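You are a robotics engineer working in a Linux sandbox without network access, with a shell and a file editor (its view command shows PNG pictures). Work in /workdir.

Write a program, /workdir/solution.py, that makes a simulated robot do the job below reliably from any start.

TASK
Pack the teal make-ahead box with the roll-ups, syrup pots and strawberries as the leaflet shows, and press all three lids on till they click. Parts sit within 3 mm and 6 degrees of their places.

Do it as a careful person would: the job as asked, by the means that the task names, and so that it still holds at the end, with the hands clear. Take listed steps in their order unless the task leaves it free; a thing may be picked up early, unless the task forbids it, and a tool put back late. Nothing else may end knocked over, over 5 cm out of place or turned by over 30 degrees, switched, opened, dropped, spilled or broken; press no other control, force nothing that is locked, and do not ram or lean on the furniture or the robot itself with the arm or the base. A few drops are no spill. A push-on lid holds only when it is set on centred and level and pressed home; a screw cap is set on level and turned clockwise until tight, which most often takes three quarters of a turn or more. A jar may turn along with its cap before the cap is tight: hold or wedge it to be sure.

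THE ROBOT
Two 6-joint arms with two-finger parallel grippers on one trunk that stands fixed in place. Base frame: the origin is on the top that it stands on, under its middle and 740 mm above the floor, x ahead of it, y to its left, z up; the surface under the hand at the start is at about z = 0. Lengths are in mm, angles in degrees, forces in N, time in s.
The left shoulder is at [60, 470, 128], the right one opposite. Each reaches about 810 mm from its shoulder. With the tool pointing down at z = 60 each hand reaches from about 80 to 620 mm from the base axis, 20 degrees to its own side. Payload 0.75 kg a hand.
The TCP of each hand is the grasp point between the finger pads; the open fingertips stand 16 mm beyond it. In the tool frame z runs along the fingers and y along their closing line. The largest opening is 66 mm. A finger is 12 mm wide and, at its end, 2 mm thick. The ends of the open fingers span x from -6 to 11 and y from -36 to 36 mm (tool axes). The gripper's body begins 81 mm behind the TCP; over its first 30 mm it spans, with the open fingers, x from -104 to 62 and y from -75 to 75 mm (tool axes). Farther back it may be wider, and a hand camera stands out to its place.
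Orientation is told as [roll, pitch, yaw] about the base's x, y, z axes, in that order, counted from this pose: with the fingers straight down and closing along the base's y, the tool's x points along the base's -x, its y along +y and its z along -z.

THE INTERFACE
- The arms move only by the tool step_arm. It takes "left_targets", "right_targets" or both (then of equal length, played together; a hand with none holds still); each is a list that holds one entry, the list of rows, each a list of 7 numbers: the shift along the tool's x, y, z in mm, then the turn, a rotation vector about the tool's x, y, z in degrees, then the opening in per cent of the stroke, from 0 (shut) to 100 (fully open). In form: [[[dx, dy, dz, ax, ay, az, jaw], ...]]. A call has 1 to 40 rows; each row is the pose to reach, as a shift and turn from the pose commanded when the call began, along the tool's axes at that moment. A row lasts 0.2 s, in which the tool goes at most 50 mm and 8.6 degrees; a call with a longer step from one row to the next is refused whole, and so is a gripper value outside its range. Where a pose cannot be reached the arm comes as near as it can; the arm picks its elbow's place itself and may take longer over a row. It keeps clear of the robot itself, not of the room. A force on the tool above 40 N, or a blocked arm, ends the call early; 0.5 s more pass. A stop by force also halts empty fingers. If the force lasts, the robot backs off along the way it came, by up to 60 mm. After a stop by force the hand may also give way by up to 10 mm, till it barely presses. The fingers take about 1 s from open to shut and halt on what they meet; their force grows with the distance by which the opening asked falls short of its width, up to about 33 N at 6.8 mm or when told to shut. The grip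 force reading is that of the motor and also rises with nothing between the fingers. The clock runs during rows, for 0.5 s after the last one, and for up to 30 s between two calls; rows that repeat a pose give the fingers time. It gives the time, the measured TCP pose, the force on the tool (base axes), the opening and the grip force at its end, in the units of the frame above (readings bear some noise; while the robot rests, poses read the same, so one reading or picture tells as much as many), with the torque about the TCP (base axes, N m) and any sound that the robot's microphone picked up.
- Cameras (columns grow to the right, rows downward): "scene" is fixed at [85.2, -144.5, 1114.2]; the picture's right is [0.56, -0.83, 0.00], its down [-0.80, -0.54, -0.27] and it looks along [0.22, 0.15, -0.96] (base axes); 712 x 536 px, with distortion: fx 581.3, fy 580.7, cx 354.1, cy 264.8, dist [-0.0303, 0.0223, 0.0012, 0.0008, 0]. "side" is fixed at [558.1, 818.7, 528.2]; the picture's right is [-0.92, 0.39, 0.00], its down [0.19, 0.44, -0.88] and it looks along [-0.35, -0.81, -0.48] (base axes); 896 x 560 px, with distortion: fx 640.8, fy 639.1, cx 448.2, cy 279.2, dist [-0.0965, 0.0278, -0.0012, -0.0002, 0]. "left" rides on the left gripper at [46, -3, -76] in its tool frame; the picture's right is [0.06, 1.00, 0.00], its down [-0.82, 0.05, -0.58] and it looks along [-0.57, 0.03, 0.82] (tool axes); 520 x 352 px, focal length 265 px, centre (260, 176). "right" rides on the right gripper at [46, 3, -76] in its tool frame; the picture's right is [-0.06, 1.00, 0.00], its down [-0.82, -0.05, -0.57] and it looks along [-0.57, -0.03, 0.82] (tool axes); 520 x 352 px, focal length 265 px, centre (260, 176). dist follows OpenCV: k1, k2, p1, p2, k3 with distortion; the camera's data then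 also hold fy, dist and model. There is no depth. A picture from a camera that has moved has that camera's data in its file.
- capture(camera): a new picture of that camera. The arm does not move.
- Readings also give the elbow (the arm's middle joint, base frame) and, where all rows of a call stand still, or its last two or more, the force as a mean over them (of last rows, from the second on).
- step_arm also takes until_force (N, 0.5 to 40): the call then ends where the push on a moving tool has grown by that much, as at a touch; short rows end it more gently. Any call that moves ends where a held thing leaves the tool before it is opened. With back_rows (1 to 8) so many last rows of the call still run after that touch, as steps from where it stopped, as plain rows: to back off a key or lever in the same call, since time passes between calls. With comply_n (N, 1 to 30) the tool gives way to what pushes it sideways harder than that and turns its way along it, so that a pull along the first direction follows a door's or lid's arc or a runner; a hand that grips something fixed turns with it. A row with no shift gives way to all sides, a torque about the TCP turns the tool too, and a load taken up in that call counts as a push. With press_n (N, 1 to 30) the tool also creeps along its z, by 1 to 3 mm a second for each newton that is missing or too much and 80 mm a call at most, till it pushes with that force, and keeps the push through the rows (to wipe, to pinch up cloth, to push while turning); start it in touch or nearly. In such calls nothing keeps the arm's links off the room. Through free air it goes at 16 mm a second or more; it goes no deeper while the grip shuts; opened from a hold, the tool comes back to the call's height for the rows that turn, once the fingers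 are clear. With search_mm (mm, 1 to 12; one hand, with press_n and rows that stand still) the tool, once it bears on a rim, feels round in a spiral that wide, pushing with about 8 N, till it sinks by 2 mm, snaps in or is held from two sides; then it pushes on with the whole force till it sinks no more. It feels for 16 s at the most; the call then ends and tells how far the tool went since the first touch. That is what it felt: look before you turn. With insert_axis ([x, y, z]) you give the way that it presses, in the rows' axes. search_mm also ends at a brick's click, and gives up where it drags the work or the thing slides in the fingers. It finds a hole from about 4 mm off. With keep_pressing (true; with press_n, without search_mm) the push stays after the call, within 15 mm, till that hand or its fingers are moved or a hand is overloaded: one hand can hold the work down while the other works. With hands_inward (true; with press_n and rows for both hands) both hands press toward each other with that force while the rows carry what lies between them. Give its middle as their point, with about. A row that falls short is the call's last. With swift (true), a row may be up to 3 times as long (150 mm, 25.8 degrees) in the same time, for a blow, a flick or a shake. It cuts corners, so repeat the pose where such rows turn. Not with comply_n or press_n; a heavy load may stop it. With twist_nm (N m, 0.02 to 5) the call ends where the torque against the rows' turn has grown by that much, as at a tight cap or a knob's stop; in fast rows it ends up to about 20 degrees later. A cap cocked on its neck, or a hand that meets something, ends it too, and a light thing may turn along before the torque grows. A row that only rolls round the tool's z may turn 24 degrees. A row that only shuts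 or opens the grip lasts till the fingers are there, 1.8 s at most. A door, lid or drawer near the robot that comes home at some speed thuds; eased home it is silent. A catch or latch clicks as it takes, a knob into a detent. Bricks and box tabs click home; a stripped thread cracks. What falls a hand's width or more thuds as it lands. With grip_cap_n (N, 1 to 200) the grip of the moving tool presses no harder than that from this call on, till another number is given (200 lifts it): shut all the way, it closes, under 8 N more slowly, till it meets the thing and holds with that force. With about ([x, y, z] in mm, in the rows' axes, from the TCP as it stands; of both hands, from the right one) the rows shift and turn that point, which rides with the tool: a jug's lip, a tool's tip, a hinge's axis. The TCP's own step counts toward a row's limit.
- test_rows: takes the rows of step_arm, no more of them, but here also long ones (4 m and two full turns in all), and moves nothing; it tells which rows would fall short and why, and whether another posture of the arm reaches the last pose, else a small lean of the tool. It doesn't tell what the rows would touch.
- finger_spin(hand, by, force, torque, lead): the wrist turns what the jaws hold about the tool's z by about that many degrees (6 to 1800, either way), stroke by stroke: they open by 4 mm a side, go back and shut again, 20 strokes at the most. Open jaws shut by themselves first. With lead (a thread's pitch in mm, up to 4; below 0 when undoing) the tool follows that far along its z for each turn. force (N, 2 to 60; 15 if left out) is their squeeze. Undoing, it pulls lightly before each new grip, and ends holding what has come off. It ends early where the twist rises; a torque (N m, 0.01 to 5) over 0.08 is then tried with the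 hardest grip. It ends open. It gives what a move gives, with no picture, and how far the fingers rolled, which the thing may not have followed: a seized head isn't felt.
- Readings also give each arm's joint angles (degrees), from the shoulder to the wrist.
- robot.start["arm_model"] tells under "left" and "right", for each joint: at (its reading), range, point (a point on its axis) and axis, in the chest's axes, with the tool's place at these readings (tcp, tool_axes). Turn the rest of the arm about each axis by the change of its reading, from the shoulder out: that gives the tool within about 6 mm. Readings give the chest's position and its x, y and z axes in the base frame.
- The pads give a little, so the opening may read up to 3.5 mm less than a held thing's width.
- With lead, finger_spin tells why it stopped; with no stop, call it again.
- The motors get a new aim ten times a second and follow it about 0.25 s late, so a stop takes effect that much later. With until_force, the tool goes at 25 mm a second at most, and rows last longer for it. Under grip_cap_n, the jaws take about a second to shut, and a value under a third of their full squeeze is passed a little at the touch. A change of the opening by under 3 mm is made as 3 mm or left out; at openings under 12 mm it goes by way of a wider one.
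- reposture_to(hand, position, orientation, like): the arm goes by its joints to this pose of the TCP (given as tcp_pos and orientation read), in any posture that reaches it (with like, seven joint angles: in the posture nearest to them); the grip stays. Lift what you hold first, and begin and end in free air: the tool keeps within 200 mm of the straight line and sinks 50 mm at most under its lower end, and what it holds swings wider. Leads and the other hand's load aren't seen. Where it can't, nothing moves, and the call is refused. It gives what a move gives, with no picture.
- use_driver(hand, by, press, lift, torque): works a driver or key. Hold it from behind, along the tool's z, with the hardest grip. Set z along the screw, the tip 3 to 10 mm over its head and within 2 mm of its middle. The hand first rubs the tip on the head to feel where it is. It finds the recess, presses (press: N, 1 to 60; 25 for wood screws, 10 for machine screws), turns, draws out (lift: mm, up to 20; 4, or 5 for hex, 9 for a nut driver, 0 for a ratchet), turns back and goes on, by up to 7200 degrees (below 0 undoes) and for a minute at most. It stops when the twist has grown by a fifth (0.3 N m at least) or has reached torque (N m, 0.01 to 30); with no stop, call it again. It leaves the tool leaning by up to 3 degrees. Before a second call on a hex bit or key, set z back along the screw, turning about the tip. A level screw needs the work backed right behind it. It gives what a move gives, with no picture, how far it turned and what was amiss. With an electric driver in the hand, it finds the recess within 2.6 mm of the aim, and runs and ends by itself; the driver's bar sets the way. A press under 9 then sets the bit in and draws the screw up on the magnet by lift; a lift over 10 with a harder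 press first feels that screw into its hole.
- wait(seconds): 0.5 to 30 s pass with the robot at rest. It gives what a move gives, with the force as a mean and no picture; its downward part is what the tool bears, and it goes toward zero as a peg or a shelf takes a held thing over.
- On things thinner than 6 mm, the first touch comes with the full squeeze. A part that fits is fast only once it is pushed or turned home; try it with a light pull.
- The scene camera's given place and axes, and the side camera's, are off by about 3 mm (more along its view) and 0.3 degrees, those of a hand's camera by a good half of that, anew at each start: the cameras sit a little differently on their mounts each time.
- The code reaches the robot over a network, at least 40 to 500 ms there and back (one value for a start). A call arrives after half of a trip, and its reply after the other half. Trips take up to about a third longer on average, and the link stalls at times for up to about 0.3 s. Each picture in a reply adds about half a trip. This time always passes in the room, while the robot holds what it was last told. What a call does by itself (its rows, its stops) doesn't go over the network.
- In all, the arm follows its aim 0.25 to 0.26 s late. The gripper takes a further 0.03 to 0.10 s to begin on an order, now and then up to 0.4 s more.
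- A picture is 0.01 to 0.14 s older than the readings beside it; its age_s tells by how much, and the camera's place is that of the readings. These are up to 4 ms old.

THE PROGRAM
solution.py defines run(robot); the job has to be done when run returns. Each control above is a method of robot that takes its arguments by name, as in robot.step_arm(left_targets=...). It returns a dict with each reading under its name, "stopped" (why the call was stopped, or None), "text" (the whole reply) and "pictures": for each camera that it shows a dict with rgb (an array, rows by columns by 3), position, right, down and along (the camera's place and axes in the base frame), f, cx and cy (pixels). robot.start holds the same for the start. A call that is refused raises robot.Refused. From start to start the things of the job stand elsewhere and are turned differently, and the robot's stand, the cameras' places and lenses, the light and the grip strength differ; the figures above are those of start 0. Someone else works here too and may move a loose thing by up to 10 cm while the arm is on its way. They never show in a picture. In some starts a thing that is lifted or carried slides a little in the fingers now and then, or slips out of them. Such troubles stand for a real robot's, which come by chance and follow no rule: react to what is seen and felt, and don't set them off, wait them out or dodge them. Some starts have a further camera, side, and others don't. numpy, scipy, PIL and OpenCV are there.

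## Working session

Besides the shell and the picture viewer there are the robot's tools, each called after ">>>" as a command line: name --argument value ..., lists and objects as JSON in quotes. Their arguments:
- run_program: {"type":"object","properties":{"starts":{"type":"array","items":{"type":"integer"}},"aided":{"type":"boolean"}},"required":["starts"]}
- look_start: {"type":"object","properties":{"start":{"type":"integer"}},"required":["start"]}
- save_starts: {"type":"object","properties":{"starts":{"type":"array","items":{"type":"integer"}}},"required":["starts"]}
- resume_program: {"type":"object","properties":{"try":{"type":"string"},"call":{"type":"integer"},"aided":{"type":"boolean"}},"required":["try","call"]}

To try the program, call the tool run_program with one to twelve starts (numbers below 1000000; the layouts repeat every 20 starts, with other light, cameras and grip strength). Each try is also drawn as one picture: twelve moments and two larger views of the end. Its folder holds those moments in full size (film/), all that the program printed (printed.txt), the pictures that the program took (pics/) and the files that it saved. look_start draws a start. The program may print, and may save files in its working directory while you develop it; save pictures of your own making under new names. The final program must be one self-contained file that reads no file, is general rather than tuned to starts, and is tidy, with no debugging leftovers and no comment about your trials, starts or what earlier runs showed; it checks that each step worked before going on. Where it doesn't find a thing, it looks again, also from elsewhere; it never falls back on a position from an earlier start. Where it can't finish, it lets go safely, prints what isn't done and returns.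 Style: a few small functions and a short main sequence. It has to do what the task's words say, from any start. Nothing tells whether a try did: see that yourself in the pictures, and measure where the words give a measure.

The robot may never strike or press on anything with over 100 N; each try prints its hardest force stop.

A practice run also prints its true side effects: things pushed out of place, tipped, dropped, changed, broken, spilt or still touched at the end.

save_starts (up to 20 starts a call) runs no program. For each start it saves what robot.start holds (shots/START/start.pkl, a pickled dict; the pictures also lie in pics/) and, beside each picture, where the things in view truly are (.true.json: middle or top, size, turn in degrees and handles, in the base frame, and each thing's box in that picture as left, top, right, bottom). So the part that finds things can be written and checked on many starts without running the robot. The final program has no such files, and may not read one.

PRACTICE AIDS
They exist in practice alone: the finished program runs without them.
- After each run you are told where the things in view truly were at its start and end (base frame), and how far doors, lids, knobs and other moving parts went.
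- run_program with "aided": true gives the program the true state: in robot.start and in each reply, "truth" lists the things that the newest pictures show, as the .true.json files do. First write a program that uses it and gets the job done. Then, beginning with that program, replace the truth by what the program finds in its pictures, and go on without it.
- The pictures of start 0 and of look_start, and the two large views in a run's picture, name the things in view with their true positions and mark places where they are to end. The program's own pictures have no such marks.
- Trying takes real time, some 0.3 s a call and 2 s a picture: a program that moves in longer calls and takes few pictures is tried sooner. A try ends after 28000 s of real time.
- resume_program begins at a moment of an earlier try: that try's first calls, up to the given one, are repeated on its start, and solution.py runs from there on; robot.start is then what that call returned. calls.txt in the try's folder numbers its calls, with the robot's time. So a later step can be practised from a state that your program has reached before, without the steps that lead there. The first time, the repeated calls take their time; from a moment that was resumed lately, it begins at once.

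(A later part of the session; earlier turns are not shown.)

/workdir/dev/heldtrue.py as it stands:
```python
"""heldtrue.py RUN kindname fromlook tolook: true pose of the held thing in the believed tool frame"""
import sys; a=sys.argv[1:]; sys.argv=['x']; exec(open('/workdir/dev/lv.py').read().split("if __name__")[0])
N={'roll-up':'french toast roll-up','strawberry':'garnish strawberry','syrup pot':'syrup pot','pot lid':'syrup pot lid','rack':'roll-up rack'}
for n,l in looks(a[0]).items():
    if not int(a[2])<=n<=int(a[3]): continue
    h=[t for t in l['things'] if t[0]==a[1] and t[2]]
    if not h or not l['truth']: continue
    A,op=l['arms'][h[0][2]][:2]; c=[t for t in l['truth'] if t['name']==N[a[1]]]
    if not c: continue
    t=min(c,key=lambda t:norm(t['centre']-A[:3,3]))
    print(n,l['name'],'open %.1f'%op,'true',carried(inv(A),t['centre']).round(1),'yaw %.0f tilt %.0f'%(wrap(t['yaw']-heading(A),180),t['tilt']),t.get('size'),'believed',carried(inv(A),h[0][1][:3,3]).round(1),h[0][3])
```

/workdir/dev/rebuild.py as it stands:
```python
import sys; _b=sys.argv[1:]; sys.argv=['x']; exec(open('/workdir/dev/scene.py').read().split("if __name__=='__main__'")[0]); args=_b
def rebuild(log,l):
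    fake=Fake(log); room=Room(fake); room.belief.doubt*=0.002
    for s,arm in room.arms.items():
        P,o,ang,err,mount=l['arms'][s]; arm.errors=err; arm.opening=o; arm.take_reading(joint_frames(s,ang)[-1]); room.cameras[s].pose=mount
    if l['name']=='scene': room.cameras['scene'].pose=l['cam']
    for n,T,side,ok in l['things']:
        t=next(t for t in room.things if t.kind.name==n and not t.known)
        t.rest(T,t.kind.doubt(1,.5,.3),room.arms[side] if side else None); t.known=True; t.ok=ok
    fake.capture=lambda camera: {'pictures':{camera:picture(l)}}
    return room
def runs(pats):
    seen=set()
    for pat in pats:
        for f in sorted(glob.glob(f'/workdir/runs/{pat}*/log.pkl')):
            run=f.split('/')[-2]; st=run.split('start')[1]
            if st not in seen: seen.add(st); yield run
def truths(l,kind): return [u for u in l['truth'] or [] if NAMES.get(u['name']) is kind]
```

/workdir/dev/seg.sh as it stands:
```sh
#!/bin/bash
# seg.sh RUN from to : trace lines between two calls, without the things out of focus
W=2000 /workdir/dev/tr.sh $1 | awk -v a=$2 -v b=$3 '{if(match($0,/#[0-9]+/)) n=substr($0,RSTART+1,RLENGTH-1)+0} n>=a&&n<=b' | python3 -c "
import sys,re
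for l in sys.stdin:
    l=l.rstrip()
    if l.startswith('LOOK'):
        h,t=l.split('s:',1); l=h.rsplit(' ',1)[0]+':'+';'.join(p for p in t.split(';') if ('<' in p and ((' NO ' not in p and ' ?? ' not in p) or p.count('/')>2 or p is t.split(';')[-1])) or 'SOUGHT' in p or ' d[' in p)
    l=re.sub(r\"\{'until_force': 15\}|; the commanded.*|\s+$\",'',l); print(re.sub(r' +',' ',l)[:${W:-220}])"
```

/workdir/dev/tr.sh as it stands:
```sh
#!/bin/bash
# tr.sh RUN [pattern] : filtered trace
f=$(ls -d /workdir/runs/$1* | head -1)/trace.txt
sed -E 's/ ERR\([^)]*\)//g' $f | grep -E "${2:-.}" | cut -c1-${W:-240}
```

```bash
cd /workdir && W=200 dev/seg.sh 032_start73 480 640 | head -190
```

```text
 #480 t=902 r (147.5 -74.9 56.4 | -90.0 tilt 1.2) o7.8 F[-0.6, -5.2, 19.3] g0.0 {'press_n': 20} ['heard: snap']
 #481 t=904 r (150.9 -83.6 115.4 | -90.7 tilt 1.4) o7.8 F[0.4, 0.1, -1.2] g0.2
-- fill strawberry
-- approach strawberry left
 #482 t=907 r (314.7 -228.8 209.0 | -70.4 tilt 30.9) o66.0 F[2.5, 1.6, 0.6] g0.1 miss [ 0.3 -2.1 -2.2]
 #483 t=913 l (219.7 183.9 139.5 | 180.0 tilt 0.5) o66.0 F[-0.3, 0.8, 0.8] g0.1 miss [-0.5 1.4 -0.2]
LOOK 187 #484 left: strawberry <0.86/0.86/0 0.85/0.85/0>
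 #485 t=916 l (253.6 181.8 97.5 | -179.9 tilt 0.3) o66.0 F[1.2, -0.6, 1.3] g0.1 miss [-1.6 -0.7 1.5]
LOOK 188 #486 left: strawberry <0.87/0.87/0 0.87/0.87/0>
CHECK strawberry False offset [215.52 1.9 90.16] tries 0 rel [ 11.8 215.2 1.9 0. 0. -90.2]
-- grasp strawberry left
 #487 t=918 l (254.0 181.6 96.9 | 179.5 tilt 0.1) o60.1 F[0.1, -0.9, 0.5] g0.2
 #488 t=920 l (255.4 182.4 59.5 | 179.7 tilt 0.2) o60.1 F[0.5, -0.2, 1.5] g0.1 miss [ 0.2 -0.3 -0.3]
LOOK 189 #489 left: strawberry <0.92/0.92/1 0.91/0.91/0>
 #490 t=923 l (255.2 183.3 29.8 | -180.0 tilt 0.2) o60.1 F[-0.3, 1.0, 1.8] g0.1 miss [-0.1 0.6 0.2]
 #491 t=926 l (254.7 183.8 28.9 | -179.6 tilt 0.1) o40.9 F[0.7, 0.5, 2.3] g4.1 {'grip_cap_n': 5}
 #492 t=928 l (253.7 183.8 53.2 | -179.3 tilt 0.4) o40.9 F[0.0, -0.6, -2.1] g4.2 miss [-1. -0.1 -0.7]
LOOK 190 #493 left: strawberry <0.92/0.92/2 0.93/0.93/1>
-- insert strawberry left
-- carry strawberry left
 #494 t=932 l (254.1 184.0 124.6 | -179.0 tilt 0.6) o40.9 F[0.3, 0.7, -2.4] g4.6 miss [ 0.2 0.1 -0. ]
 #495 t=934 l (255.6 61.6 124.7 | -123.8 tilt 0.4) o28.2 F[-1.1, 2.7, -0.8] g0.2 stopped in row 10 (left hand): the held thing left the tool
PRINT Setback: stopped in row 10 (left hand): the held thing left the tool
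-- recover
 #496 t=936 l (255.6 61.5 124.9 | -123.8 tilt 0.4) o10.2 F[-0.3, 0.8, -0.5] g0.0
 #497 t=941 l (210.8 155.6 224.5 | 115.4 tilt 8.2) o66.0 F[1.4, -3.3, 1.2] g0.0 miss [-1.6 0.9 6.7]
 #498 t=942 l (212.1 155.0 217.3 | 115.0 tilt 6.8) o66.0 F[-0.5, 0.6, 0.3] g0.0 miss [-0.3 0.2 -0.5]
LOOK 191 #499 left: SOUGHT strawberry (264.6 64.1 36.0 | -164.8 tilt 5.1)
 #500 t=947 l (172.1 107.5 244.4 | 156.8 tilt 7.2) o66.0 F[0.0, 2.7, -1.2] g0.0 miss [ 1.9 -0.4 0.6]
LOOK 192 #501 left: pot lid d[ 1.6 0.7 -0.3 -0. -0.2 -0. ]; SOUGHT strawberry (266.2 62.3 37.6 | -35.5 tilt 8.1)
-- approach strawberry left
 #502 t=957 l (275.6 90.7 173.0 | 74.5 tilt 0.5) o66.0 F[-1.5, 1.7, -0.9] g0.1 miss [ 0.9 -2.4 1.1]
LOOK 193 #503 left: box <0.89/0.75/4 0.54/0.58/2>; strawberry NO <0.32/0.32/1 0.32/0.32/1>
 #504 t=960 l (265.4 61.7 105.0 | 74.6 tilt 0.2) o66.0 F[0.2, -0.5, 0.1] g0.1 miss [0.1 2.4 0.1]
LOOK 194 #505 left: box <0.93/0.83/1 0.93/0.83/1>; strawberry ?? <0.46/0.46/3 0.34/0.34/1>
LOOK 195 #506 right: box <0.80/0.67/2 0.81/0.69/0>; strawberry ?? <0.38/0.38/1 0.40/0.40/1>
PRINT Setback: the strawberry is not where it was
-- recover
 #507 t=964 l (264.8 62.0 158.7 | 74.7 tilt 2.1) o66.0 F[0.7, -0.5, -0.6] g0.0
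 #508 t=967 l (221.5 156.3 217.4 | 116.6 tilt 6.9) o66.0 F[1.4, -3.6, 1.7] g0.0 miss [-0.3 -0.1 -0.4]
LOOK 196 #509 left: SOUGHT strawberry (265.4 62.9 34.5 | -164.1 tilt 4.5)
 #510 t=972 l (172.0 107.5 242.9 | 156.9 tilt 6.7) o66.0 F[-0.1, 1.1, -0.8] g0.0 miss [1. 0.9 0.7]
LOOK 197 #511 left: strawberry d[ 1.2 -0.1 -0. -0. 0. -6.5]; SOUGHT strawberry (263.4 62.3 34.5 | -176.7 tilt 0.0)
-- approach strawberry left
 #512 t=981 l (259.4 119.4 162.5 | 93.1 tilt 12.1) o66.0 F[-0.3, -0.3, 0.9] g0.0 miss [-0.7 0.1 1.2]
LOOK 198 #513 left: box <0.83/0.77/5 0.85/0.79/1>; strawberry <0.52/0.52/3 0.59/0.59/1> d[-0.9 -0.3 -0.2 -0. -0. 5.2]
 #514 t=984 l (263.6 70.8 101.1 | 98.6 tilt 12.1) o66.0 F[-0.9, 1.7, 0.7] g0.0 miss [ 0.7 -0.4 -0.4]
LOOK 199 #515 left: box <0.94/0.82/0 0.92/0.83/0>; strawberry ?? <0.47/0.47/1 0.55/0.55/0>
LOOK 200 #516 right: box <0.78/0.66/2 0.81/0.69/1>; strawberry NO <0.29/0.29/1 0.38/0.38/0>
CHECK strawberry False offset [ 97.98 30.31 171.64] tries 1 rel [ 23.5 95.1 30.3 -0. 0. -171.6] TRUE in box (-61.0 70.0 31.3 | -122.0 tilt 0.0) 98
-- grasp strawberry left
 #517 t=987 l (264.1 69.5 101.1 | 98.6 tilt 12.1) o60.1 F[-1.6, 2.2, 0.2] g0.1
 #518 t=989 l (263.9 69.6 87.9 | 98.7 tilt 12.0) o60.1 F[0.0, -0.1, 1.5] g0.2 miss [ 0.5 1.2 -0.5]
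LOOK 201 #519 left: strawberry ?? <0.47/0.47/1 0.50/0.50/0>
 #520 t=992 l (262.9 62.7 58.0 | 98.4 tilt 11.9) o60.1 F[0.6, 0.9, 2.6] g0.0 miss [-1.4 0.6 -0.3]
 #521 t=998 l (265.2 63.5 56.6 | 98.4 tilt 11.9) o45.9 F[1.7, -0.7, 2.2] g4.0 {'grip_cap_n': 5}
 #522 t=1002 l (257.9 58.9 84.3 | 97.9 tilt 12.0) o20.8 F[-2.6, 0.1, -0.3] g1.5 miss [-7.4 -4.7 2.7]
LOOK 202 #523 left: strawberry NO <0.22/0.22/2 0.25/0.25/0 0.24/0.24/0>
 #524 t=1010 l (250.6 182.2 28.2 | -179.7 tilt 11.9) o0.0 F[1.0, -0.5, 1.3] g0.0 miss [-0.9 -0.5 -0. ]
-- let_go strawberry left
 #525 t=1012 l (250.3 182.7 26.6 | -179.7 tilt 11.7) o58.9 F[-0.5, 0.7, 0.4] g0.1
 #526 t=1014 l (234.8 181.6 96.7 | -179.6 tilt 11.3) o58.9 F[0.1, -0.7, -0.8] g0.0 miss [-1.1 -0.8 0.5]
-- approach strawberry left
 #527 t=1016 l (218.9 181.1 140.0 | -179.9 tilt 0.2) o66.0 F[-0.3, -0.2, -2.0] g0.1 miss [-0.1 -1.4 0.2]
LOOK 203 #528 left: strawberry NO <0.02/0.02/0 0.02/0.02/0 0.02/0.02/0>
PRINT Setback: the strawberry is not where it was
-- recover
 #529 t=1022 l (246.8 288.1 218.1 | 93.7 tilt 7.0) o66.0 F[0.3, 0.0, -2.3] g0.0 miss [-0.6 1.3 0.3]
LOOK 204 #530 left: strawberry d[ 1.5 0.4 -0.4 -0.3 -2.8 6.2]; SOUGHT strawberry (261.6 73.6 50.5 | -102.8 tilt 4.7)
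 #531 t=1027 l (168.6 117.0 257.7 | 157.3 tilt 7.1) o66.0 F[0.5, 2.0, -1.3] g0.2 miss [ 1.6 -0.1 -0.6]
LOOK 205 #532 left: strawberry d[-0.1 0.2 -0.6 0.5 2.9 0. ]; SOUGHT strawberry (266.3 60.9 36.0 | -29.8 tilt 9.8)
-- approach strawberry left
 #533 t=1036 l (279.0 115.0 161.9 | 80.6 tilt 11.9) o66.0 F[1.4, -0.6, 0.8] g0.1 miss [-1.2 -1. -1.5]
LOOK 206 #534 left: box <0.83/0.75/6 0.83/0.75/2>; strawberry ?? <0.46/0.46/0 0.51/0.51/0>
 #535 t=1039 l (268.9 69.9 104.8 | 80.5 tilt 11.8) o66.0 F[-1.6, 2.4, 0.4] g0.3 miss [-0.9 1.1 1.3]
LOOK 207 #536 left: box <0.89/0.82/3 0.89/0.82/1>; strawberry <0.54/0.54/1 0.52/0.52/1> d[ 0.7 0.7 -2.1 1.9 3. 1.1]
LOOK 208 #537 right: box <0.84/0.71/2 0.84/0.72/1>
CHECK strawberry False offset [97.13 34.46 31.17] tries 1 rel [ 26.5 93.4 29.8 7.7 11.1 -29.2] TRUE in box (-57.8 70.0 35.3 | -134.0 tilt 0.0) 113
-- grasp strawberry left
 #538 t=1043 l (269.5 68.6 105.1 | 80.4 tilt 11.9) o60.1 F[-1.4, 2.2, -0.7] g0.1
 #539 t=1045 l (269.5 67.1 88.4 | 81.9 tilt 11.9) o60.1 F[0.4, -0.6, 0.7] g0.2 miss [-0. 0.3 0.1]
LOOK 209 #540 left: strawberry ?? <0.49/0.49/1 0.54/0.54/0>
 #541 t=1048 l (267.3 60.3 57.9 | 81.5 tilt 12.1) o60.1 F[0.7, 0.2, 1.5] g0.1 miss [-0.2 -0.2 0. ]
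 #542 t=1054 l (268.5 60.2 57.1 | 81.9 tilt 12.1) o40.6 F[1.0, 0.0, 3.9] g3.1 {'grip_cap_n': 5}
 #543 t=1056 l (268.8 59.2 82.9 | 81.8 tilt 12.0) o27.0 F[0.4, -1.4, -2.0] g0.0 miss [ 0.3 -1. 0.8]
LOOK 210 #544 left: strawberry NO <0.10/0.10/0 0.31/0.31/1 0.32/0.32/1>
 #545 t=1064 l (254.5 184.3 28.7 | 20.6 tilt 20.7) o0.0 F[-0.4, -1.4, 1.1] g13.7 miss [-0.5 1. -0.6]
-- let_go strawberry left
 #546 t=1066 l (253.6 185.4 26.3 | 20.8 tilt 21.0) o58.9 F[-0.5, 1.3, 1.1] g0.1
 #547 t=1069 l (279.4 190.7 96.0 | 20.7 tilt 21.3) o58.9 F[0.4, -0.8, -1.9] g0.1 miss [-0.3 -1. -0. ]
-- approach strawberry left
 #548 t=1072 l (283.2 184.1 139.9 | -0.3 tilt 0.1) o65.7 F[1.4, -2.0, -1.2] g0.0 miss [ 0.5 -0.9 0.1]
LOOK 211 #549 left: strawberry NO <0.02/0.02/0 0.02/0.02/0 0.02/0.02/0>
PRINT Setback: the strawberry is not where it was
-- recover
 #550 t=1077 l (247.4 289.2 218.0 | 93.8 tilt 6.9) o65.7 F[1.8, -1.7, 0.5] g0.0 miss [0.6 0.3 0.2]
LOOK 212 #551 left: strawberry d[ 0.1 -0. -0.5 0.6 3.1 -3. ]; SOUGHT strawberry (264.6 63.1 38.0 | -89.1 tilt 6.1)
 #552 t=1082 l (169.7 107.2 246.3 | 156.7 tilt 7.0) o65.7 F[-0.6, 2.6, -2.0] g0.1 miss [-0.5 0.2 0.5]
LOOK 213 #553 left: strawberry d[ 0.2 0.4 0.4 0.7 -0.9 2.9]; SOUGHT strawberry (265.7 57.2 43.1 | -24.2 tilt 2.5)
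-- approach strawberry left
 #554 t=1091 l (243.4 95.8 174.6 | 85.9 tilt 11.9) o65.7 F[-0.4, -0.1, 1.2] g0.0 miss [ 0.1 0.5 -0.7]
LOOK 214 #555 left: box <0.67/0.65/3 0.68/0.68/2>; strawberry <0.64/0.64/4 0.61/0.61/1> d[ 5.3 0. -6.7 1.4 -4.4 -5.3]
 #556 t=1094 l (260.0 54.6 103.2 | 79.9 tilt 12.1) o65.7 F[-1.4, 2.3, -0.6] g0.0 miss [ 0.2 -1.2 0.7]
LOOK 215 #557 left: box <0.82/0.72/1 0.85/0.76/1>; strawberry <0.54/0.54/2 0.57/0.57/1> d[ 1.4 -0.7 -1.1 -2.1 -3.1 1.1]
LOOK 216 #558 right: box <0.74/0.61/5 0.80/0.68/2>
CHECK strawberry False offset [90.85 34.67 30.44] tries 1 rel [ 31.8 85.1 31.3 -0.8 -9.1 -29.1] TRUE in box (-51.7 76.9 33.3 | 118.0 tilt 0.0) 122
-- grasp strawberry left
 #559 t=1097 l (261.2 53.2 103.9 | 79.8 tilt 12.3) o58.9 F[-1.3, 2.3, -0.9] g0.0
 #560 t=1099 l (262.9 52.5 87.6 | 80.9 tilt 11.9) o58.9 F[0.1, -0.1, 1.3] g0.0 miss [-0.9 -0.6 -0.2]
LOOK 217 #561 left: strawberry <0.57/0.57/2 0.57/0.57/1> d[ 0.7 -0.1 -0.2 0.1 -2.4 -0.9]
 #562 t=1103 l (270.7 51.8 58.1 | 79.8 tilt 12.2) o58.9 F[0.1, -0.5, 1.2] g0.0 miss [ 0.3 1.2 -0.5]
 #563 t=1109 l (269.4 53.2 54.4 | 79.9 tilt 11.5) o36.3 F[-1.6, 2.3, 0.5] g3.8 {'grip_cap_n': 5}
 #564 t=1111 l (269.7 54.2 78.5 | 79.7 tilt 11.3) o33.8 F[0.2, 0.2, -1.7] g4.2 miss [ 0.3 1. -0.8]
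LOOK 218 #565 left: strawberry ?? <0.37/0.37/3 0.47/0.47/2 0.49/0.49/3>
 #566 t=1119 l (251.3 185.8 25.8 | 20.8 tilt 11.5) o29.1 F[-0.3, -0.7, 1.3] g4.3 stopped in row 30 (left hand): the held thing left the tool
PRINT Setback: stopped in row 30 (left hand): the held thing left the tool
-- recover
 #567 t=1120 l (252.3 185.4 25.8 | 20.8 tilt 11.7) o29.1 F[-0.5, -0.9, 0.3] g4.5
 #568 t=1122 l (252.3 184.6 26.1 | 20.7 tilt 11.9) o37.8 F[0.6, -0.9, 3.4] g0.1
 #569 t=1124 l (242.3 200.4 89.0 | 20.3 tilt 10.9) o38.1 F[0.7, -0.2, -1.4] g0.1
 #570 t=1126 l (236.0 213.4 157.6 | 20.3 tilt 10.9) o38.1 F[0.9, -0.1, -1.3] g0.2
 #571 t=1130 l (248.0 289.8 217.9 | 94.5 tilt 6.3) o66.0 F[0.2, -0.2, -1.3] g0.0 miss [-1.3 1.5 0.1]
LOOK 219 #572 left: strawberry d[-3. 0.4 -0. 0. 0. -2.1]; SOUGHT strawberry (250.8 181.8 5.8 | -80.9 tilt 0.0)
 #573 t=1136 l (150.4 160.9 213.6 | -166.2 tilt 6.8) o66.0 F[-0.8, 0.4, -1.2] g0.1 miss [ 1.4 0.6 -0. ]
LOOK 220 #574 left: strawberry d[-4.2 1.2 -0. -0. -0. -3.5]; SOUGHT strawberry (254.2 185.9 5.8 | 28.6 tilt 0.0)
-- approach strawberry left
 #575 t=1142 l (239.0 213.2 139.6 | 118.6 tilt 0.2) o66.0 F[-1.1, -0.4, 1.0] g0.0 miss [ 0.1 -0.8 -0.1]
LOOK 221 #576 left: strawberry <0.62/0.62/3 0.62/0.62/0> d[ 0.8 0.6 -0.2 -0. -0. -1.4]
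 #577 t=1144 l (257.0 183.9 95.7 | 117.4 tilt 0.2) o66.0 F[-1.1, 1.6, -0.9] g0.0 miss [ 0.9 -0.1 -0.3]
LOOK 222 #578 left: strawberry <0.57/0.57/2 0.57/0.57/0>
CHECK strawberry False offset [219.26 1.57 25.9 ] tries 1 rel [ 15.5 218.7 1.6 -0. -0. 25.9] TRUE in box (-176.9 63.2 8.3 | 63.0 tilt 0.0) 114
-- grasp strawberry left
 #579 t=1146 l (256.8 182.8 96.2 | 117.2 tilt 0.3) o60.1 F[-1.7, 0.7, 0.0] g0.0
 #580 t=1149 l (254.8 185.6 58.5 | 116.3 tilt 0.2) o60.1 F[0.9, -0.1, -0.1] g0.2 miss [-1.4 1.4 -1. ]
LOOK 223 #581 left: strawberry <0.53/0.53/1 0.52/0.52/0>
 #582 t=1152 l (257.1 184.7 29.9 | 116.0 tilt 0.1) o60.1 F[0.3, 0.1, 1.8] g0.1 miss [0.7 0.4 0.7]
 #583 t=1156 l (256.7 185.4 28.5 | 115.9 tilt 0.1) o30.4 F[-0.2, 0.7, 3.0] g4.2 {'grip_cap_n': 5}
PRINT Setback: the fingers have missed the strawberry
-- recover
 #584 t=1158 l (256.7 185.5 28.5 | 115.9 tilt 0.1) o39.4 F[0.3, 0.7, 0.5] g0.0
 #585 t=1160 l (253.7 189.0 89.6 | 115.9 tilt 1.5) o39.4 F[0.8, 0.3, -1.6] g0.1
 #586 t=1162 l (254.1 188.1 159.2 | 115.8 tilt 1.6) o39.4 F[0.2, -0.6, -2.5] g0.1
-- approach strawberry left
 #587 t=1164 l (240.7 216.7 139.9 | 116.1 tilt 0.3) o66.0 F[0.9, -2.6, -0.1] g0.1 miss [-0.4 0.9 0.5]
LOOK 224 #588 left: strawberry NO <0.28/0.28/0 0.58/0.58/1 0.58/0.58/1>
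PRINT Setback: the strawberry is not where it was
-- recover
 #589 t=1167 l (247.8 290.9 218.2 | 94.7 tilt 6.8) o66.0 F[0.3, -0.7, -1.2] g0.0 miss [-2. -0.1 0.4]
LOOK 225 #590 left: strawberry d[-2.5 0.4 -0. 0. 0. -0.4]; SOUGHT strawberry (255.3 184.4 5.8 | -76.1 tilt 0.0)
 #591 t=1173 l (154.6 160.9 213.7 | -165.5 tilt 6.8) o66.0 F[0.1, 2.3, -1.4] g0.1 miss [ 0.8 -0.6 0.1]
LOOK 226 #592 left: strawberry d[-3.5 0.8 -0. -0. -0. -6.5]; SOUGHT strawberry (258.5 188.6 5.8 | 28.3 tilt 0.0)
-- approach strawberry left
 #593 t=1178 l (243.0 216.7 139.7 | 118.5 tilt 0.2) o66.0 F[-0.1, -0.5, 0.4] g0.1 miss [-0.4 -0.1 0. ]
LOOK 227 #594 left: strawberry <0.58/0.58/1 0.59/0.59/0>
 #595 t=1181 l (262.0 187.4 96.0 | 118.9 tilt 0.1) o66.0 F[-1.2, 1.5, 1.1] g0.1 miss [ 1.7 0.8 -0. ]
LOOK 228 #596 left: strawberry <0.55/0.55/3 0.57/0.57/0>
CHECK strawberry False offset [222.34 1.63 28.98] tries 1 rel [ 19.7 221.5 1.6 0. -0. 29. ] TRUE in box (-179.8 66.3 8.3 | 66.0 tilt 0.0) 114
-- grasp strawberry left
 #597 t=1183 l (262.2 186.6 96.4 | 119.2 tilt 0.2) o60.1 F[-0.7, 1.2, -0.9] g0.0
 #598 t=1186 l (260.5 188.1 58.5 | 119.4 tilt 0.1) o60.1 F[0.9, -0.5, 1.6] g0.1 miss [-0.1 1. -1. ]
LOOK 229 #599 left: strawberry ?? <0.50/0.50/0 0.52/0.52/0 0.51/0.51/0>
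 #600 t=1189 l (260.8 186.8 29.7 | 119.4 tilt 0.2) o60.1 F[0.2, -0.3, 1.1] g0.1 miss [ 0.2 -0.3 0.4]
 #601 t=1192 l (260.3 187.7 28.4 | 119.5 tilt 0.2) o31.0 F[0.5, -0.2, 1.2] g3.0 {'grip_cap_n': 5}
PRINT Setback: the fingers have missed the strawberry
-- recover
 #602 t=1193 l (260.3 187.7 28.3 | 119.5 tilt 0.2) o40.0 F[0.0, -0.8, 1.1] g0.1
 #603 t=1195 l (257.5 190.8 90.0 | 119.4 tilt 1.6) o40.0 F[-0.1, -0.4, -2.4] g0.0
 #604 t=1198 l (257.8 190.1 160.4 | 119.3 tilt 1.6) o40.0 F[0.3, -0.5, -0.9] g0.0
PRINT Stopped: the strawberry could not be put in place
 #605 t=1201 l (250.0 488.5 250.8 | 129.9 tilt 0.4) o40.0 F[0.4, 0.0, -1.5] g0.1 miss [ 0. -1.5 0.8]
 #606 t=1205 r (250.5 -490.0 249.9 | -129.9 tilt 0.7) o66.0 F[2.2, -0.4, 0.4] g0.1 miss [ 0.5 0. -0.1]
PRINT Not done: strawberry, strawberry, box lid
```

```bash
cd /workdir && time python3 dev/slides.py 029 030 031 032 2>&1 | cut -c1-170 | grep -v "holds$" | head -70
```

```text
    box 20 true [2.5 3.8 2.5 2.3] believed [-1.4 -1.3  1.   1.4]
    rack 56 true [-0.6  5.4  4.7  4.2  4.5] believed [-1.   4.4  4.3  4.1  4. ]
    roll-up 97 true [0.1 3.4 3.8 3.2] believed [ 0.1 -0.   2.   1.8]
    roll-up 110 true [-4.9 -4.3 -4.3 -4.9] believed [-4.8 -4.9 -5.1 -5.1]
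    syrup pot 123 true [-2.9 -2.5 -2.2 -3.6] believed [-2.9 -2.9 -2.9 -4.8]
    strawberry 193 true [-3.9 -4.  -3.6 -4.1] believed [-4.1 -4.1 -3.9 -3.9]
    box 17 true [3.9 4.4 3.4 3.1] believed [-0.2 -0.1  1.6  1.9]
    rack 55 true [1.2 8.7 8.6 8.6 8.6] believed [0.2 7.9 7.9 7.8 7.6]
    roll-up 81 true [3.5] believed [3.8]
    strawberry 174 true [-2.8 -3.6 -2.9 -3.5] believed [-2.9 -2.9 -3.  -3. ]
    box 20 true [0.9 4.2 3.3 3.6] believed [0.4 0.4 2.1 2. ]
    roll-up 122 true [-1.2 -3.9 -3.2 -3.6] believed [-3.  -3.1 -3.2 -3.2]
    strawberry 187 true [-3.7 -3.6 -3.4 -3.5] believed [-3.1 -3.  -3.1 -3.1]
    strawberry 200 true [-2.6 -3.1 -4.  -3.3] believed [-2.8 -2.8 -2.7 -2.8]
    box 19 true [3.6 3.6 2.2 2.3] believed [0.6 0.6 2.  2.2]
    strawberry 186 true [-3.8 -4.2 -3.8 -3.9] believed [-3.7 -3.8 -3.9 -3.8]
    roll-up 112 true [-3.7 -1.4 -0.8 -1. ] believed [-2.2 -2.2 -2.2 -2.1]
    roll-up 125 true [-3.1 -1.  -1.2 -1.7] believed [-4. -4. -4. -4.]
    syrup pot 162 true [-0.1  3.6  3.1  3.2] believed [-0.2  0.2  0.7  0.9]
    strawberry 201 true [-4.4 -3.7 -4.  -3.6] believed [-4.4 -4.4 -4.3 -4.3]
    strawberry 214 true [-3.5 -2.2 -2.4 -3.2] believed [-4.  -4.  -3.7 -3.6]
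    box 17 true [4.3 4.4 3.9 3.8] believed [-0.   0.   3.5  3.7]
    rack 55 true [1.1 2.7 4.  3.9 3.8] believed [-0.8  5.1  5.   4.9  4.7]
    roll-up 109 true [-0.2 -3.4 -3.4 -3.4] believed [-2.7 -3.  -3.4 -3.6]
    roll-up 91 true [-4.5 -4.2 -5.  -4.8] believed [-2.2 -2.3 -2.3 -2.4]
    syrup pot 147 true [24.1] believed [21.3]
    box 16 true [2.7 5.  4.4 4.7] believed [-2.5 -2.5  3.2  3.5]
    roll-up 69 true [-2.5 -2.  -1.7 -1.5] believed [-3.6 -3.6 -3.5 -3.5]
    roll-up 108 true [-3.9 -3.3 -2.8 -2.7] believed [-4.2 -4.2 -4.1 -4.1]
    box 17 true [3.3 4.6 3.6 3.1] believed [-0.2 -0.2  1.1  1.4]
    strawberry 188 true [-3.9 -3.3 -3.  -3.3] believed [-3.2 -3.2 -3.1 -2.9]
    strawberry 201 true [-3.3 -3.3 -3.3 -3.9] believed [-3.2 -3.2 -3.1 -3.1]
    long divider 48 true [0.  5.8 4.3 4.4 4.3 3.8] believed [-1.  -0.9  3.5  3.4  3.5  3.5]
    roll-up 132 true [-1.5 -2.9 -3.  -2.7] believed [-4.6 -4.7 -4.7 -4.7]
    syrup pot 145 true [-2.  -2.4 -2.1 -5.3] believed [-2.9 -3.  -3.2 -6.9]
    strawberry 175 true [-3.  -2.6 -3.  -2.4] believed [-3.6 -3.6 -3.3 -3.2]
    strawberry 188 true [-4.9 -4.4 -4.1 -4.7] believed [-5.2 -5.2 -4.6 -4.6]
    rack 57 true [-0.7  6.6  6.4  6.2  5.8  6.2] believed [-1.3  6.1  6.   5.9  5.8  5.4]
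    strawberry 205 true [-4.2 -3.5 -3.7 -3.8] believed [-4.2 -4.2 -3.9 -3.8]
    long divider 27 true [-0.7  6.8  5.6  6.1] believed [-0.4  3.5  4.9  4.9]
    roll-up 87 true [4.] believed [2.6]
    roll-up 121 true [-3.6 -1.  -1.3 -0.5] believed [-2.4 -2.4 -2.3 -2.3]
    box 16 true [1.9 4.4 4.6 4.6] believed [-0.5 -0.5  5.   5.1]
    box 16 true [3.  4.  3.7 3.6] believed [-0.5 -0.5  4.6  4.4]
    roll-up 82 true [-3.7 -3.  -2.9 -3.3] believed [-1.6 -1.5 -1.2 -1.2]
    roll-up 108 true [ 1.3 22.2] believed [-1.1 -1.1]
    box 17 true [4.9 6.4 5.9 6.7] believed [-0.8 -0.8  4.8  4.9]
    roll-up 109 true [-4.8 -3.7 -3.8 -4. ] believed [-5.2 -5.3 -5.2 -5.2]
    syrup pot 174 true [ 3.5  3.2  2.5 -2.4] believed [-3.7 -3.7 -3.7 -3.7]
    rack 66 true [3.6] believed [3.1]
    syrup pot 139 true [-1.6 -0.   3.7  3.2] believed [-1.4 -1.4  2.6  2.6]
    box lid 206 true [-0.2  5.2] believed [-1.   5.2]
    box lid 220 true [-0.1  5.6  5.3  5.6  5.6] believed [-1.2  6.1  4.8  5.1  5.2]
    box 17 true [2.6 4.3 3.4 2.9] believed [-1.3 -1.3  1.9  2. ]
    box 15 true [2.8 3.4 3.5 3.2] believed [-0.9 -0.8  0.2  2.8]
    roll-up 78 true [-4.  -4.1 -3.3 -3.7] believed [-2.7 -2.8 -2.9 -3. ]
    box 18 true [1.7 4.4 4.  3.7] believed [-1.7 -1.7  7.   6.2]
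    short divider 46 true [-2.6 -3.5 -3.  -3.3] believed [-2.7 -2.7 -2.6 -2.5]
    roll-up 104 true [5.3] believed [3.8]
    roll-up 73 true [-3.9 -2.9 -2.7 -3. ] believed [-2.6 -2.7 -2.6 -2.7]
    strawberry 207 true [5.1] believed [1.5]
    strawberry 213 true [3.6] believed [2.7]
    syrup pot 155 true [-3.6  2.5  2.2  2.4] believed [-1.3  1.6  1.6  1.6]
    strawberry 237 true [4.3] believed [3.9]
    strawberry 254 true [6.1] believed [3.1]
    box 17 true [4.2 6.3 6.7 6.5] believed [-1.4 -1.4  4.9  5.1]
    roll-up 111 true [-3.2 -2.4 -2.6 -2.5] believed [-3.4 -3.6 -3.5 -3.5]
    rack 67 true [0.8 2.7 3.  2.9 3.1] believed [0.3 0.3 3.8 3.5 3.5]
    rack 109 true [3.6] believed [3.8]
    box lid 229 true [1.1 5.7 5.  4.8 4.9] believed [0.3 5.4 5.5 5.5 5.6]
real	0m6.628s
user	0m3.785s
sys	0m1.609s
```

```bash
cd /workdir && for r in 030_start60 026_start14 026_start16 032_start73 024_start13; do echo $r; python3 dev/heldtrue.py $r strawberry 100 300 | sed -E 's/\[[0-9., ]*\] believed/believed/' | cut -c1-120 | grep -v "right open" ; done 2>&1 | head -80; grep -n -i "slid\|slip" runs/*/printed.txt | head -3
```

```text
030_start60
192 left open 40.3 true [-6.2  0.5  5.6] yaw 89 tilt 1 believed [ 3.1 -0.1 22.1] True
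193 left open 40.3 true [ 3.5 -9.4  5.6] yaw 89 tilt 1 believed [ 3.3 -0.1 22.1] True
195 left open 40.3 true [ 4.  -9.9  6.2] yaw 89 tilt 1 believed [ 3.5 -0.2 22. ] True
197 left open 40.3 true [ 3.4 -9.7  6.1] yaw 90 tilt 1 believed [ 3.5 -0.2 22.1] True
205 left open 40.6 true [-3.9  0.9  5.5] yaw 89 tilt 0 believed [ 5.5 -0.1 21.1] True
206 left open 40.6 true [ 6.3 -8.8  5. ] yaw 89 tilt 0 believed [ 5.7 -0.1 21.1] True
026_start14
220 left open 41.0 true [3.1 0.2 4.4] yaw 89 tilt 0 believed [ 3.  -0.1 21.1] True
221 left open 41.0 true [3.5 0.6 5. ] yaw 90 tilt 1 believed [ 3.1 -0.1 21. ] True
223 left open 41.0 true [3.7 1.1 5.5] yaw 90 tilt 0 believed [ 3.3 -0.1 20.9] True
225 left open 40.8 true [3.3 1.  5.2] yaw 89 tilt 0 believed [ 3.3 -0.1 20.9] True
233 left open 40.6 true [ 2.5 -0.   5.8] yaw 90 tilt 0 believed [ 2.9 -0.1 21.8] True
238 left open 40.3 true [ 4.3 -0.4  9.1] yaw 71 tilt 39 believed [ 2.5  0.2 23.8] True
239 left open 40.3 true [4.2 0.1 9. ] yaw 70 tilt 39 believed [ 2.6  0.3 23.9] True
241 left open 40.3 true [4.2 0.8 9.1] yaw 70 tilt 39 believed [ 2.6  0.3 24. ] True
243 left open 40.3 true [4.1 0.3 9.1] yaw 70 tilt 39 believed [ 2.5  0.3 24. ] True
026_start16
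195 left open 40.3 true [ 3.9 -0.3  6. ] yaw 89 tilt 0 believed [ 2.2 -0.1 22.4] True
032_start73
190 left open 40.9 true [1.9 2.1 7.3] yaw 89 tilt 1 believed [ 2.4  0.1 23.1] True
202 left open 20.8 true [15.   8.1 31.2] yaw 38 tilt 116 believed [ 3.9  0.  22. ] False
210 left open 27.0 true [12.9 -1.9 33.5] yaw -43 tilt 117 believed [ 5.6  0.4 23. ] False
218 left open 33.8 true [ 5.4 -1.1  8. ] yaw -68 tilt 124 believed [ 0.7 -2.5 19.7] None
024_start13
177 left open 40.5 true [2.5 3.2 5.1] yaw -90 tilt 0 believed [ 2.6  0.1 21.8] True
178 left open 40.5 true [-2.  -1.6  5.7] yaw -89 tilt 1 believed [ 2.6  0.1 22.1] True
180 left open 40.5 true [-1.7 -1.5  5.8] yaw -90 tilt 1 believed [ 2.5  0.2 22.3] True
182 left open 40.5 true [-2.  -1.6  5.6] yaw -90 tilt 1 believed [ 0.9  0.4 23.7] True
```

```bash
cd /workdir && python3 dev/berry.py 030 031 032 | cut -c1-150 | head -70
```

```text
030_start43 184 l bel z0.8 lean [0.3 0.2] held (-1 0 z-0 y0 t0) free (0 0 z-0 y1 t0) end (0 1 z-0 y2 t0)
030_start43 197 l bel z2.3 lean [0.2 0.3] held (-2 1 z1 y0 t0) free (0 2 z-0 y0 t0) end 
030_start59 194 l bel z3.2 lean [0.  0.2] held (3 1 z3 y0 t1) free (3 1 z-0 y0 t0) end (-2 -0 z-0 y-1 t0)
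030_start59 200 r bel z1.5 lean [-0.1  0.9] held (-3 1 z1 y-1 t1) free (-3 -0 z-0 y-1 t0) end (-2 -0 z-0 y-1 t0)
030_start59 213 l bel z4.9 lean [0.1 0.7] held (1 1 z4 y1 t1) free (0 1 z-0 y2 t0) end (1 1 z-0 y2 t0)
030_start60 198 l bel z4.1 lean [0.  0.2] held (1 0 z4 y1 t1) free (1 0 z-0 y1 t0) end (2 -0 z-0 y1 t0)
030_start60 207 l bel z78.3 lean [-0.   0.5] held (3 -1 z78 y0 t0) free (-9 -7 z-0 y-8 t44) end (-8 -7 z-0 y-7 t40)
030_start62 194 l bel z2.9 lean [0.3 0.4] held (0 0 z2 y-1 t0) free (0 0 z-0 y-1 t0) end 
030_start62 207 l bel z3.9 lean [0.5 0.3] held (-1 1 z3 y-1 t0) free (-1 1 z-0 y-1 t0) end 
030_start63 210 l bel z3.8 lean [0.1 0.1] held (-1 0 z3 y0 t0) free (-1 -1 z-0 y0 t0) end (-1 0 z-0 y2 t0)
030_start63 223 l bel z2.7 lean [0.4 0.3] held (-4 0 z2 y0 t1) free (0 2 z-0 y0 t0) end 
030_start64 181 l bel z4.8 lean [-0.3  0. ] held (-1 -0 z2 y0 t1) free (1 -0 z-0 y1 t0) end (0 -1 z-0 y1 t0)
030_start64 194 l bel z3.2 lean [-0.  -0.1] held (0 2 z2 y-1 t1) free (0 1 z-0 y-1 t0) end 
030_start65 192 l bel z3.7 lean [0.1 0. ] held (0 0 z3 y-1 t3) free (-7 -4 z-0 y4 t29) end (3 -4 z-0 y-4 t18)
030_start65 198 r bel z0.2 lean [-0.1 -0.1] held (-1 -2 z-0 y-2 t29) free (-1 -2 z-0 y-2 t29) end (3 -4 z-0 y-4 t18)
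030_start65 211 l bel z3.5 lean [-0.1  0.3] held (-1 1 z3 y0 t1) free (1 0 z-0 y0 t0) end 
031_start58 192 l bel z1.1 lean [0.7 0.5] held (0 0 z-0 y-1 t1) free (0 -1 z-0 y-1 t0) end 
031_start58 205 l bel z3.0 lean [ 0.1 -0.1] held (0 2 z2 y0 t1) free (1 1 z-0 y0 t0) end 
031_start59 187 l bel z3.4 lean [0.4 0.5] held (1 2 z3 y0 t1) free (1 1 z-0 y0 t0) end 
031_start59 200 l bel z4.5 lean [-0.1  0.7] held (1 1 z4 y1 t1) free (1 1 z-0 y1 t0) end 
031_start65 184 l bel z3.7 lean [0.3 0.2] held (0 1 z3 y-1 t1) free (0 0 z-0 y0 t0) end 
031_start65 197 l bel z3.6 lean [0.3 0.2] held (0 1 z3 y0 t0) free (0 1 z-0 y0 t0) end 
031_start66 186 l bel z0.4 lean [0.6 0.3] held (0 -1 z-0 y0 t0) free (1 -1 z-0 y1 t0) end (0 0 z-0 y1 t0)
031_start66 199 l bel z2.4 lean [0.4 0. ] held (1 0 z2 y0 t1) free (1 1 z-0 y1 t0) end 
031_start67 188 l bel z2.7 lean [0.1 0.4] held (-2 -2 z3 y-3 t1) free (0 -1 z-0 y-3 t0) end 
031_start67 201 l bel z3.4 lean [0.1 0.4] held (-1 -1 z3 y-1 t1) free (-1 1 z-0 y-1 t0) end 
031_start68 181 l bel z1.6 lean [0.3 0.1] held (0 0 z1 y0 t1) free (-1 -1 z-0 y-1 t0) end (0 -1 z-0 y-2 t0)
031_start68 194 l bel z2.0 lean [0.4 0.2] held (-0 0 z1 y-1 t0) free (-1 1 z-0 y-1 t0) end 
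031_start70 189 l bel z3.6 lean [0.4 0.2] held (-3 -2 z3 y0 t1) free (0 -1 z-0 y-1 t0) end (0 -2 z-0 y-1 t0)
031_start70 202 l bel z2.6 lean [0.2 0.4] held (-2 -1 z2 y-2 t0) free (-3 0 z-0 y-2 t0) end (-1 -2 z-0 y-1 t0)
031_start70 208 l bel z4.8 lean [0.2 0.2] held (-0 4 z2 y-2 t7) free (1 2 z-0 y-2 t0) end (-1 -2 z-0 y-1 t0)
031_start70 214 l bel z2.9 lean [ 0.4 -0. ] held (-1 -2 z2 y-1 t1) free (-1 -2 z-0 y-1 t0) end 
032_start60 200 l bel z2.1 lean [0.2 0.4] held (1 -1 z2 y1 t2) free (1 -1 z-0 y1 t0) end 
032_start60 228 l bel z3.5 lean [-0.   0.1] held (1 -2 z2 y9 t17) free (1 -2 z-0 y10 t18) end (1 -1 z-0 y-5 t0)
032_start60 238 r bel z3.3 lean [-0.1  0.3] held (-3 1 z3 y-8 t17) free (-3 0 z-0 y-9 t18) end (1 -1 z-0 y-5 t0)
032_start60 255 r bel z3.0 lean [-0.   0.3] held (0 0 z-0 y-5 t2) free (1 -1 z-0 y-5 t0) end 
032_start61 184 l bel z2.2 lean [0.5 0.2] held (-2 -1 z2 y-1 t0) free (-1 0 z-0 y0 t0) end 
032_start61 197 l bel z2.0 lean [0.  0.1] held (-3 0 z2 y-1 t1) free (0 0 z-0 y-1 t0) end 
032_start69 207 l bel z3.7 lean [0.1 0.6] held (1 1 z3 y0 t1) free (-0 -1 z-0 y1 t0) end (-0 -0 z-0 y1 t0)
032_start69 220 l bel z4.5 lean [0.2 0.2] held (-1 1 z4 y0 t0) free (-1 1 z-0 y1 t0) end (-1 2 z-0 y1 t0)
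032_start71 180 l bel z0.7 lean [0.4 0.1] held (-1 0 z1 y0 t0) free (1 0 z-0 y0 t0) end 
032_start71 193 l bel z2.5 lean [ 0.3 -0.2] held (-1 1 z2 y0 t0) free (0 0 z-0 y1 t0) end 
032_start72 185 l bel z3.3 lean [-0.2 -0.2] held (-1 1 z3 y-1 t1) free (0 -1 z-0 y0 t0) end (0 0 z-0 y0 t0)
032_start72 198 l bel z3.2 lean [ 0. -0.] held (-2 0 z3 y0 t0) free (-1 2 z-0 y0 t0) end 
032_start74 219 l bel z3.1 lean [0.2 0.3] held (-1 0 z3 y0 t0) free (-1 -1 z-0 y0 t0) end (0 -1 z-0 y0 t0)
032_start74 232 l bel z2.9 lean [0.  0.2] held (-1 1 z2 y0 t1) free (-0 1 z-0 y0 t0) end 
032_start75 193 l bel z2.1 lean [ 0.  -0.4] held (-2 0 z2 y0 t1) free (0 1 z-0 y-1 t0) end (0 1 z-0 y0 t0)
032_start75 206 l bel z3.4 lean [-0.  -0.3] held (-1 1 z3 y0 t1) free (0 2 z-0 y-1 t0) end 
032_start76 185 l bel z3.3 lean [-0.2  0. ] held (-3 0 z3 y0 t1) free (-2 -1 z-0 y0 t0) end (-2 0 z-0 y0 t0)
032_start76 198 l bel z2.9 lean [-0.3 -0.1] held (-1 1 z3 y-1 t1) free (-1 2 z-0 y-2 t0) end 
032_start77 263 l bel z2.5 lean [0.4 0.1] held (1 0 z2 y0 t0) free (1 0 z-0 y0 t0) end 
032_start77 276 l bel z2.8 lean [ 0.5 -0.1] held (1 1 z2 y0 t0) free (1 1 z-0 y0 t0) end 
```

```bash
cd /workdir && python3 dev/heldtrue.py 032_start60 roll-up 60 140 | cut -c1-150; cat dev/heldroll.py; cat dev/replay.py | head -50
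```

```text
69 left open 20.5 true [  4.9 -10.2  11.4] yaw 0 tilt 3 [95.0, 25.0, 26.0] believed [4.2 0.  8.2] True
70 left open 20.5 true [ 4.6 -9.3 11.8] yaw 0 tilt 4 [95.0, 25.0, 26.0] believed [4.5 0.  8.1] True
71 right open 20.5 true [ 3.6 -9.4 11.9] yaw 0 tilt 4 [95.0, 25.0, 26.0] believed [4.5 0.  8.1] True
72 left open 20.5 true [ 4.4 -9.4 11. ] yaw 0 tilt 4 [95.0, 25.0, 26.0] believed [4.7 0.  8. ] True
73 right open 20.5 true [ 4.4 -9.1 11.9] yaw 0 tilt 4 [95.0, 25.0, 26.0] believed [4.7 0.  8. ] True
74 left open 20.5 true [ 3.8 -9.9 11.5] yaw 1 tilt 4 [95.0, 25.0, 26.0] believed [4.9 0.  7.9] True
75 right open 20.5 true [ 4.8 -9.9 11.5] yaw 1 tilt 4 [95.0, 25.0, 26.0] believed [4.9 0.  7.9] True
82 left open 21.1 true [ 3.4 -9.8  8.4] yaw -0 tilt 6 [95.0, 25.0, 26.0] believed [ 1.5 -0.  10.5] True
83 left open 21.1 true [ 2.8 -9.1  8.2] yaw -0 tilt 6 [95.0, 25.0, 26.0] believed [ 1.7 -0.  10.7] True
84 right open 21.1 true [ 2.8 -9.2  8.3] yaw -0 tilt 6 [95.0, 25.0, 26.0] believed [ 1.9 -0.  10.7] True
85 left open 21.1 true [ 2.9 -9.2  8.3] yaw -0 tilt 6 [95.0, 25.0, 26.0] believed [ 2.1 -0.  10.7] True
86 right open 21.1 true [ 2.9 -9.5  9.2] yaw -0 tilt 6 [95.0, 25.0, 26.0] believed [ 2.1 -0.  10.7] True
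87 left open 21.1 true [ 2.7 -9.9  8.3] yaw -0 tilt 6 [95.0, 25.0, 26.0] believed [ 2.3 -0.  10.7] True
88 right open 21.1 true [ 2.7 -9.9  8.3] yaw -0 tilt 6 [95.0, 25.0, 26.0] believed [ 2.2  0.  10.8] True
95 left open 19.6 true [  4.8 -10.3   9. ] yaw -0 tilt 8 [95.0, 25.0, 26.0] believed [ 1.3 -0.   9.5] True
96 left open 19.6 true [ 3.9 -9.2  9.5] yaw 0 tilt 8 [95.0, 25.0, 26.0] believed [ 1.4 -0.   9.4] True
97 right open 19.6 true [ 3.9 -9.1  8.5] yaw 0 tilt 8 [95.0, 25.0, 26.0] believed [ 1.4 -0.   9.4] None
98 left open 19.6 true [ 3.7 -9.5  9.3] yaw 0 tilt 8 [95.0, 25.0, 26.0] believed [ 6.4 -0.1  8.6] True
99 right open 19.6 true [ 3.6 -9.6  9.3] yaw 0 tilt 8 [95.0, 25.0, 26.0] believed [ 5.3 -0.   9.9] True
100 left open 19.5 true [ 4.  -9.   8.9] yaw -0 tilt 8 [95.0, 25.0, 26.0] believed [ 6.1 -0.   9.2] True
101 right open 19.5 true [ 4.  -9.1  8.9] yaw 1 tilt 9 [95.0, 25.0, 26.0] believed [ 6.1 -0.   9.1] None
106 left open 19.2 true [  6.2 -10.4  10.6] yaw 0 tilt 14 [95.0, 25.0, 26.0] believed [ 9.6 -0.3 10.4] True
107 right open 19.2 true [  7.1 -10.4  10.6] yaw 0 tilt 14 [95.0, 25.0, 26.0] believed [ 8.8 -0.3 11.4] True
112 left open 18.9 true [ 6.8 -9.5 11.2] yaw 0 tilt 28 [95.0, 25.0, 26.0] believed [ 8.2 -0.3 12.5] True
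113 right open 18.9 true [ 6.8 -9.5 11.3] yaw 0 tilt 28 [95.0, 25.0, 26.0] believed [ 8.3 -0.3 12.7] True
129 left open 21.6 true [4.3 9.8 9.2] yaw 0 tilt 7 [95.0, 25.0, 26.0] believed [ 5.2 -0.2 10.1] True
130 left open 21.6 true [ 4.3 -9.1 12.1] yaw -0 tilt 7 [95.0, 25.0, 26.0] believed [ 5.3 -0.2 10. ] True
131 right open 21.6 true [ 4.2 -9.  12.1] yaw -0 tilt 7 [95.0, 25.0, 26.0] believed [ 5.2 -0.2 10. ] True
132 left open 21.6 true [ 4.3 -8.9 12.3] yaw 0 tilt 7 [95.0, 25.0, 26.0] believed [ 5.4 -0.3  9.8] True
133 right open 21.6 true [ 4.2 -9.7 13.4] yaw 0 tilt 7 [95.0, 25.0, 26.0] believed [ 5.4 -0.3  9.8] True
134 left open 21.6 true [ 4.3 -9.  12.2] yaw -0 tilt 7 [95.0, 25.0, 26.0] believed [ 5.6 -0.3  9.6] True
135 right open 21.6 true [ 4.3 -9.  12.1] yaw -0 tilt 7 [95.0, 25.0, 26.0] believed [ 5.6 -0.3  9.6] True
import sys; a=sys.argv[1:]; sys.argv=['x']; exec(open('/workdir/dev/lv.py').read().split("if __name__")[0])
rows=[]
for run in ['018_start40','019_start2','019_start17','023_start2','023_start11','023_start13','023_start17']:
    first=None
    for n,l in looks(run).items():
        h=[(k,t) for k,t in enumerate(l['things']) if t[0]=='roll-up' and t[2]]
        if not h: first=None; continue
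        k,t=h[0]
        if t[2]!=l['name']: continue
        A,op=l['arms'][t[2]][:2]
        if first is None: first=inv(A)@t[1]; cnt=0
        cnt+=1
        if cnt>3: continue
        grip=inv(first); cov=coversof(l); cov=cov[:k]+cov[k+1:]; v=View(picture(l)); T=inv(l['cam'])@A@first
        pinch=adjoint(grip@pose(PAD)@level(z=-5)); slack=pinch@variances(3,.5,3,.5,6,1)@pinch.T
        out=[]
        for add in (0,.5,1):
            flat=(op+add)/25.6; turn=grip[:3,:3]
            sh=Shape([s@turn*(1,flat,flat**-.5)@turn.T for s in ROLL.solids])
            f=match(v,sh,golden,T,slack,cov); d=twist(inv(A@first)@l['cam']@f.pose)
            out.append((d[0]*np.sign(first[0,0]),d[2],d[4]*np.sign(first[0,0])))
        rows.append((op,*np.ravel(out)))
R=np.array(rows); print(len(R)); print('mean',R.mean(0)); print('std ',R.std(0))
for lo,hi in ((18,20.5),(20.5,21.5),(21.5,24)): m=(R[:,0]>lo)&(R[:,0]<=hi); print(lo,hi,m.sum(),R[m].mean(0))
"""replay.py RUN [maxcall]: runs the current source against a logged try (commands are ignored)."""
import sys, os, glob, pickle
import numpy as np, cv2
os.environ.setdefault('TRACE','/workdir/w/trace.txt'); os.environ.setdefault('LOG','/workdir/w/log.pkl')
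for f in sorted(glob.glob('/workdir/dev/src/*.py'))+['/workdir/dev/dbg.py']: exec(compile(open(f).read(), f, 'exec'))
def unpacked(r):
    r=dict(r); r['pictures']={n:{**p,'rgb':cv2.imdecode(p['rgb'],1)[:,:,::-1].copy()} for n,p in r['pictures'].items()}; return r
class End(BaseException): pass
class Replay:
    Refused=KeyError
    def __init__(s, run, last=10**9):
        log=pickle.load(open(glob.glob(f'/workdir/runs/{run}*/log.pkl')[0],'rb'))
        s.start=unpacked(log[0]['r']); s.calls=[l for l in log if l['kind'] in('step','capture')][:last]; s.k=0; s.last=s.start
    def step_arm(s, **k):
        if s.k>=len(s.calls): raise End
        c=s.calls[s.k]
        if c['kind']=='step' and [a for a in k if 'targets' in a][0] in c['k']: s.last=unpacked(c['r']); s.k+=1
        return s.last
    def capture(s, camera):
        while s.k<len(s.calls) and s.calls[s.k]['kind']!='capture': s.last=unpacked(s.calls[s.k]['r']); s.k+=1
        if s.k>=len(s.calls) or s.calls[s.k]['camera']!=camera: raise End
        s.k+=1; return unpacked(s.calls[s.k-1]['r'])
if __name__=='__main__':
    try: run(Replay(sys.argv[1], int(sys.argv[2]) if len(sys.argv)>2 else 10**9))
    except End: pass
```

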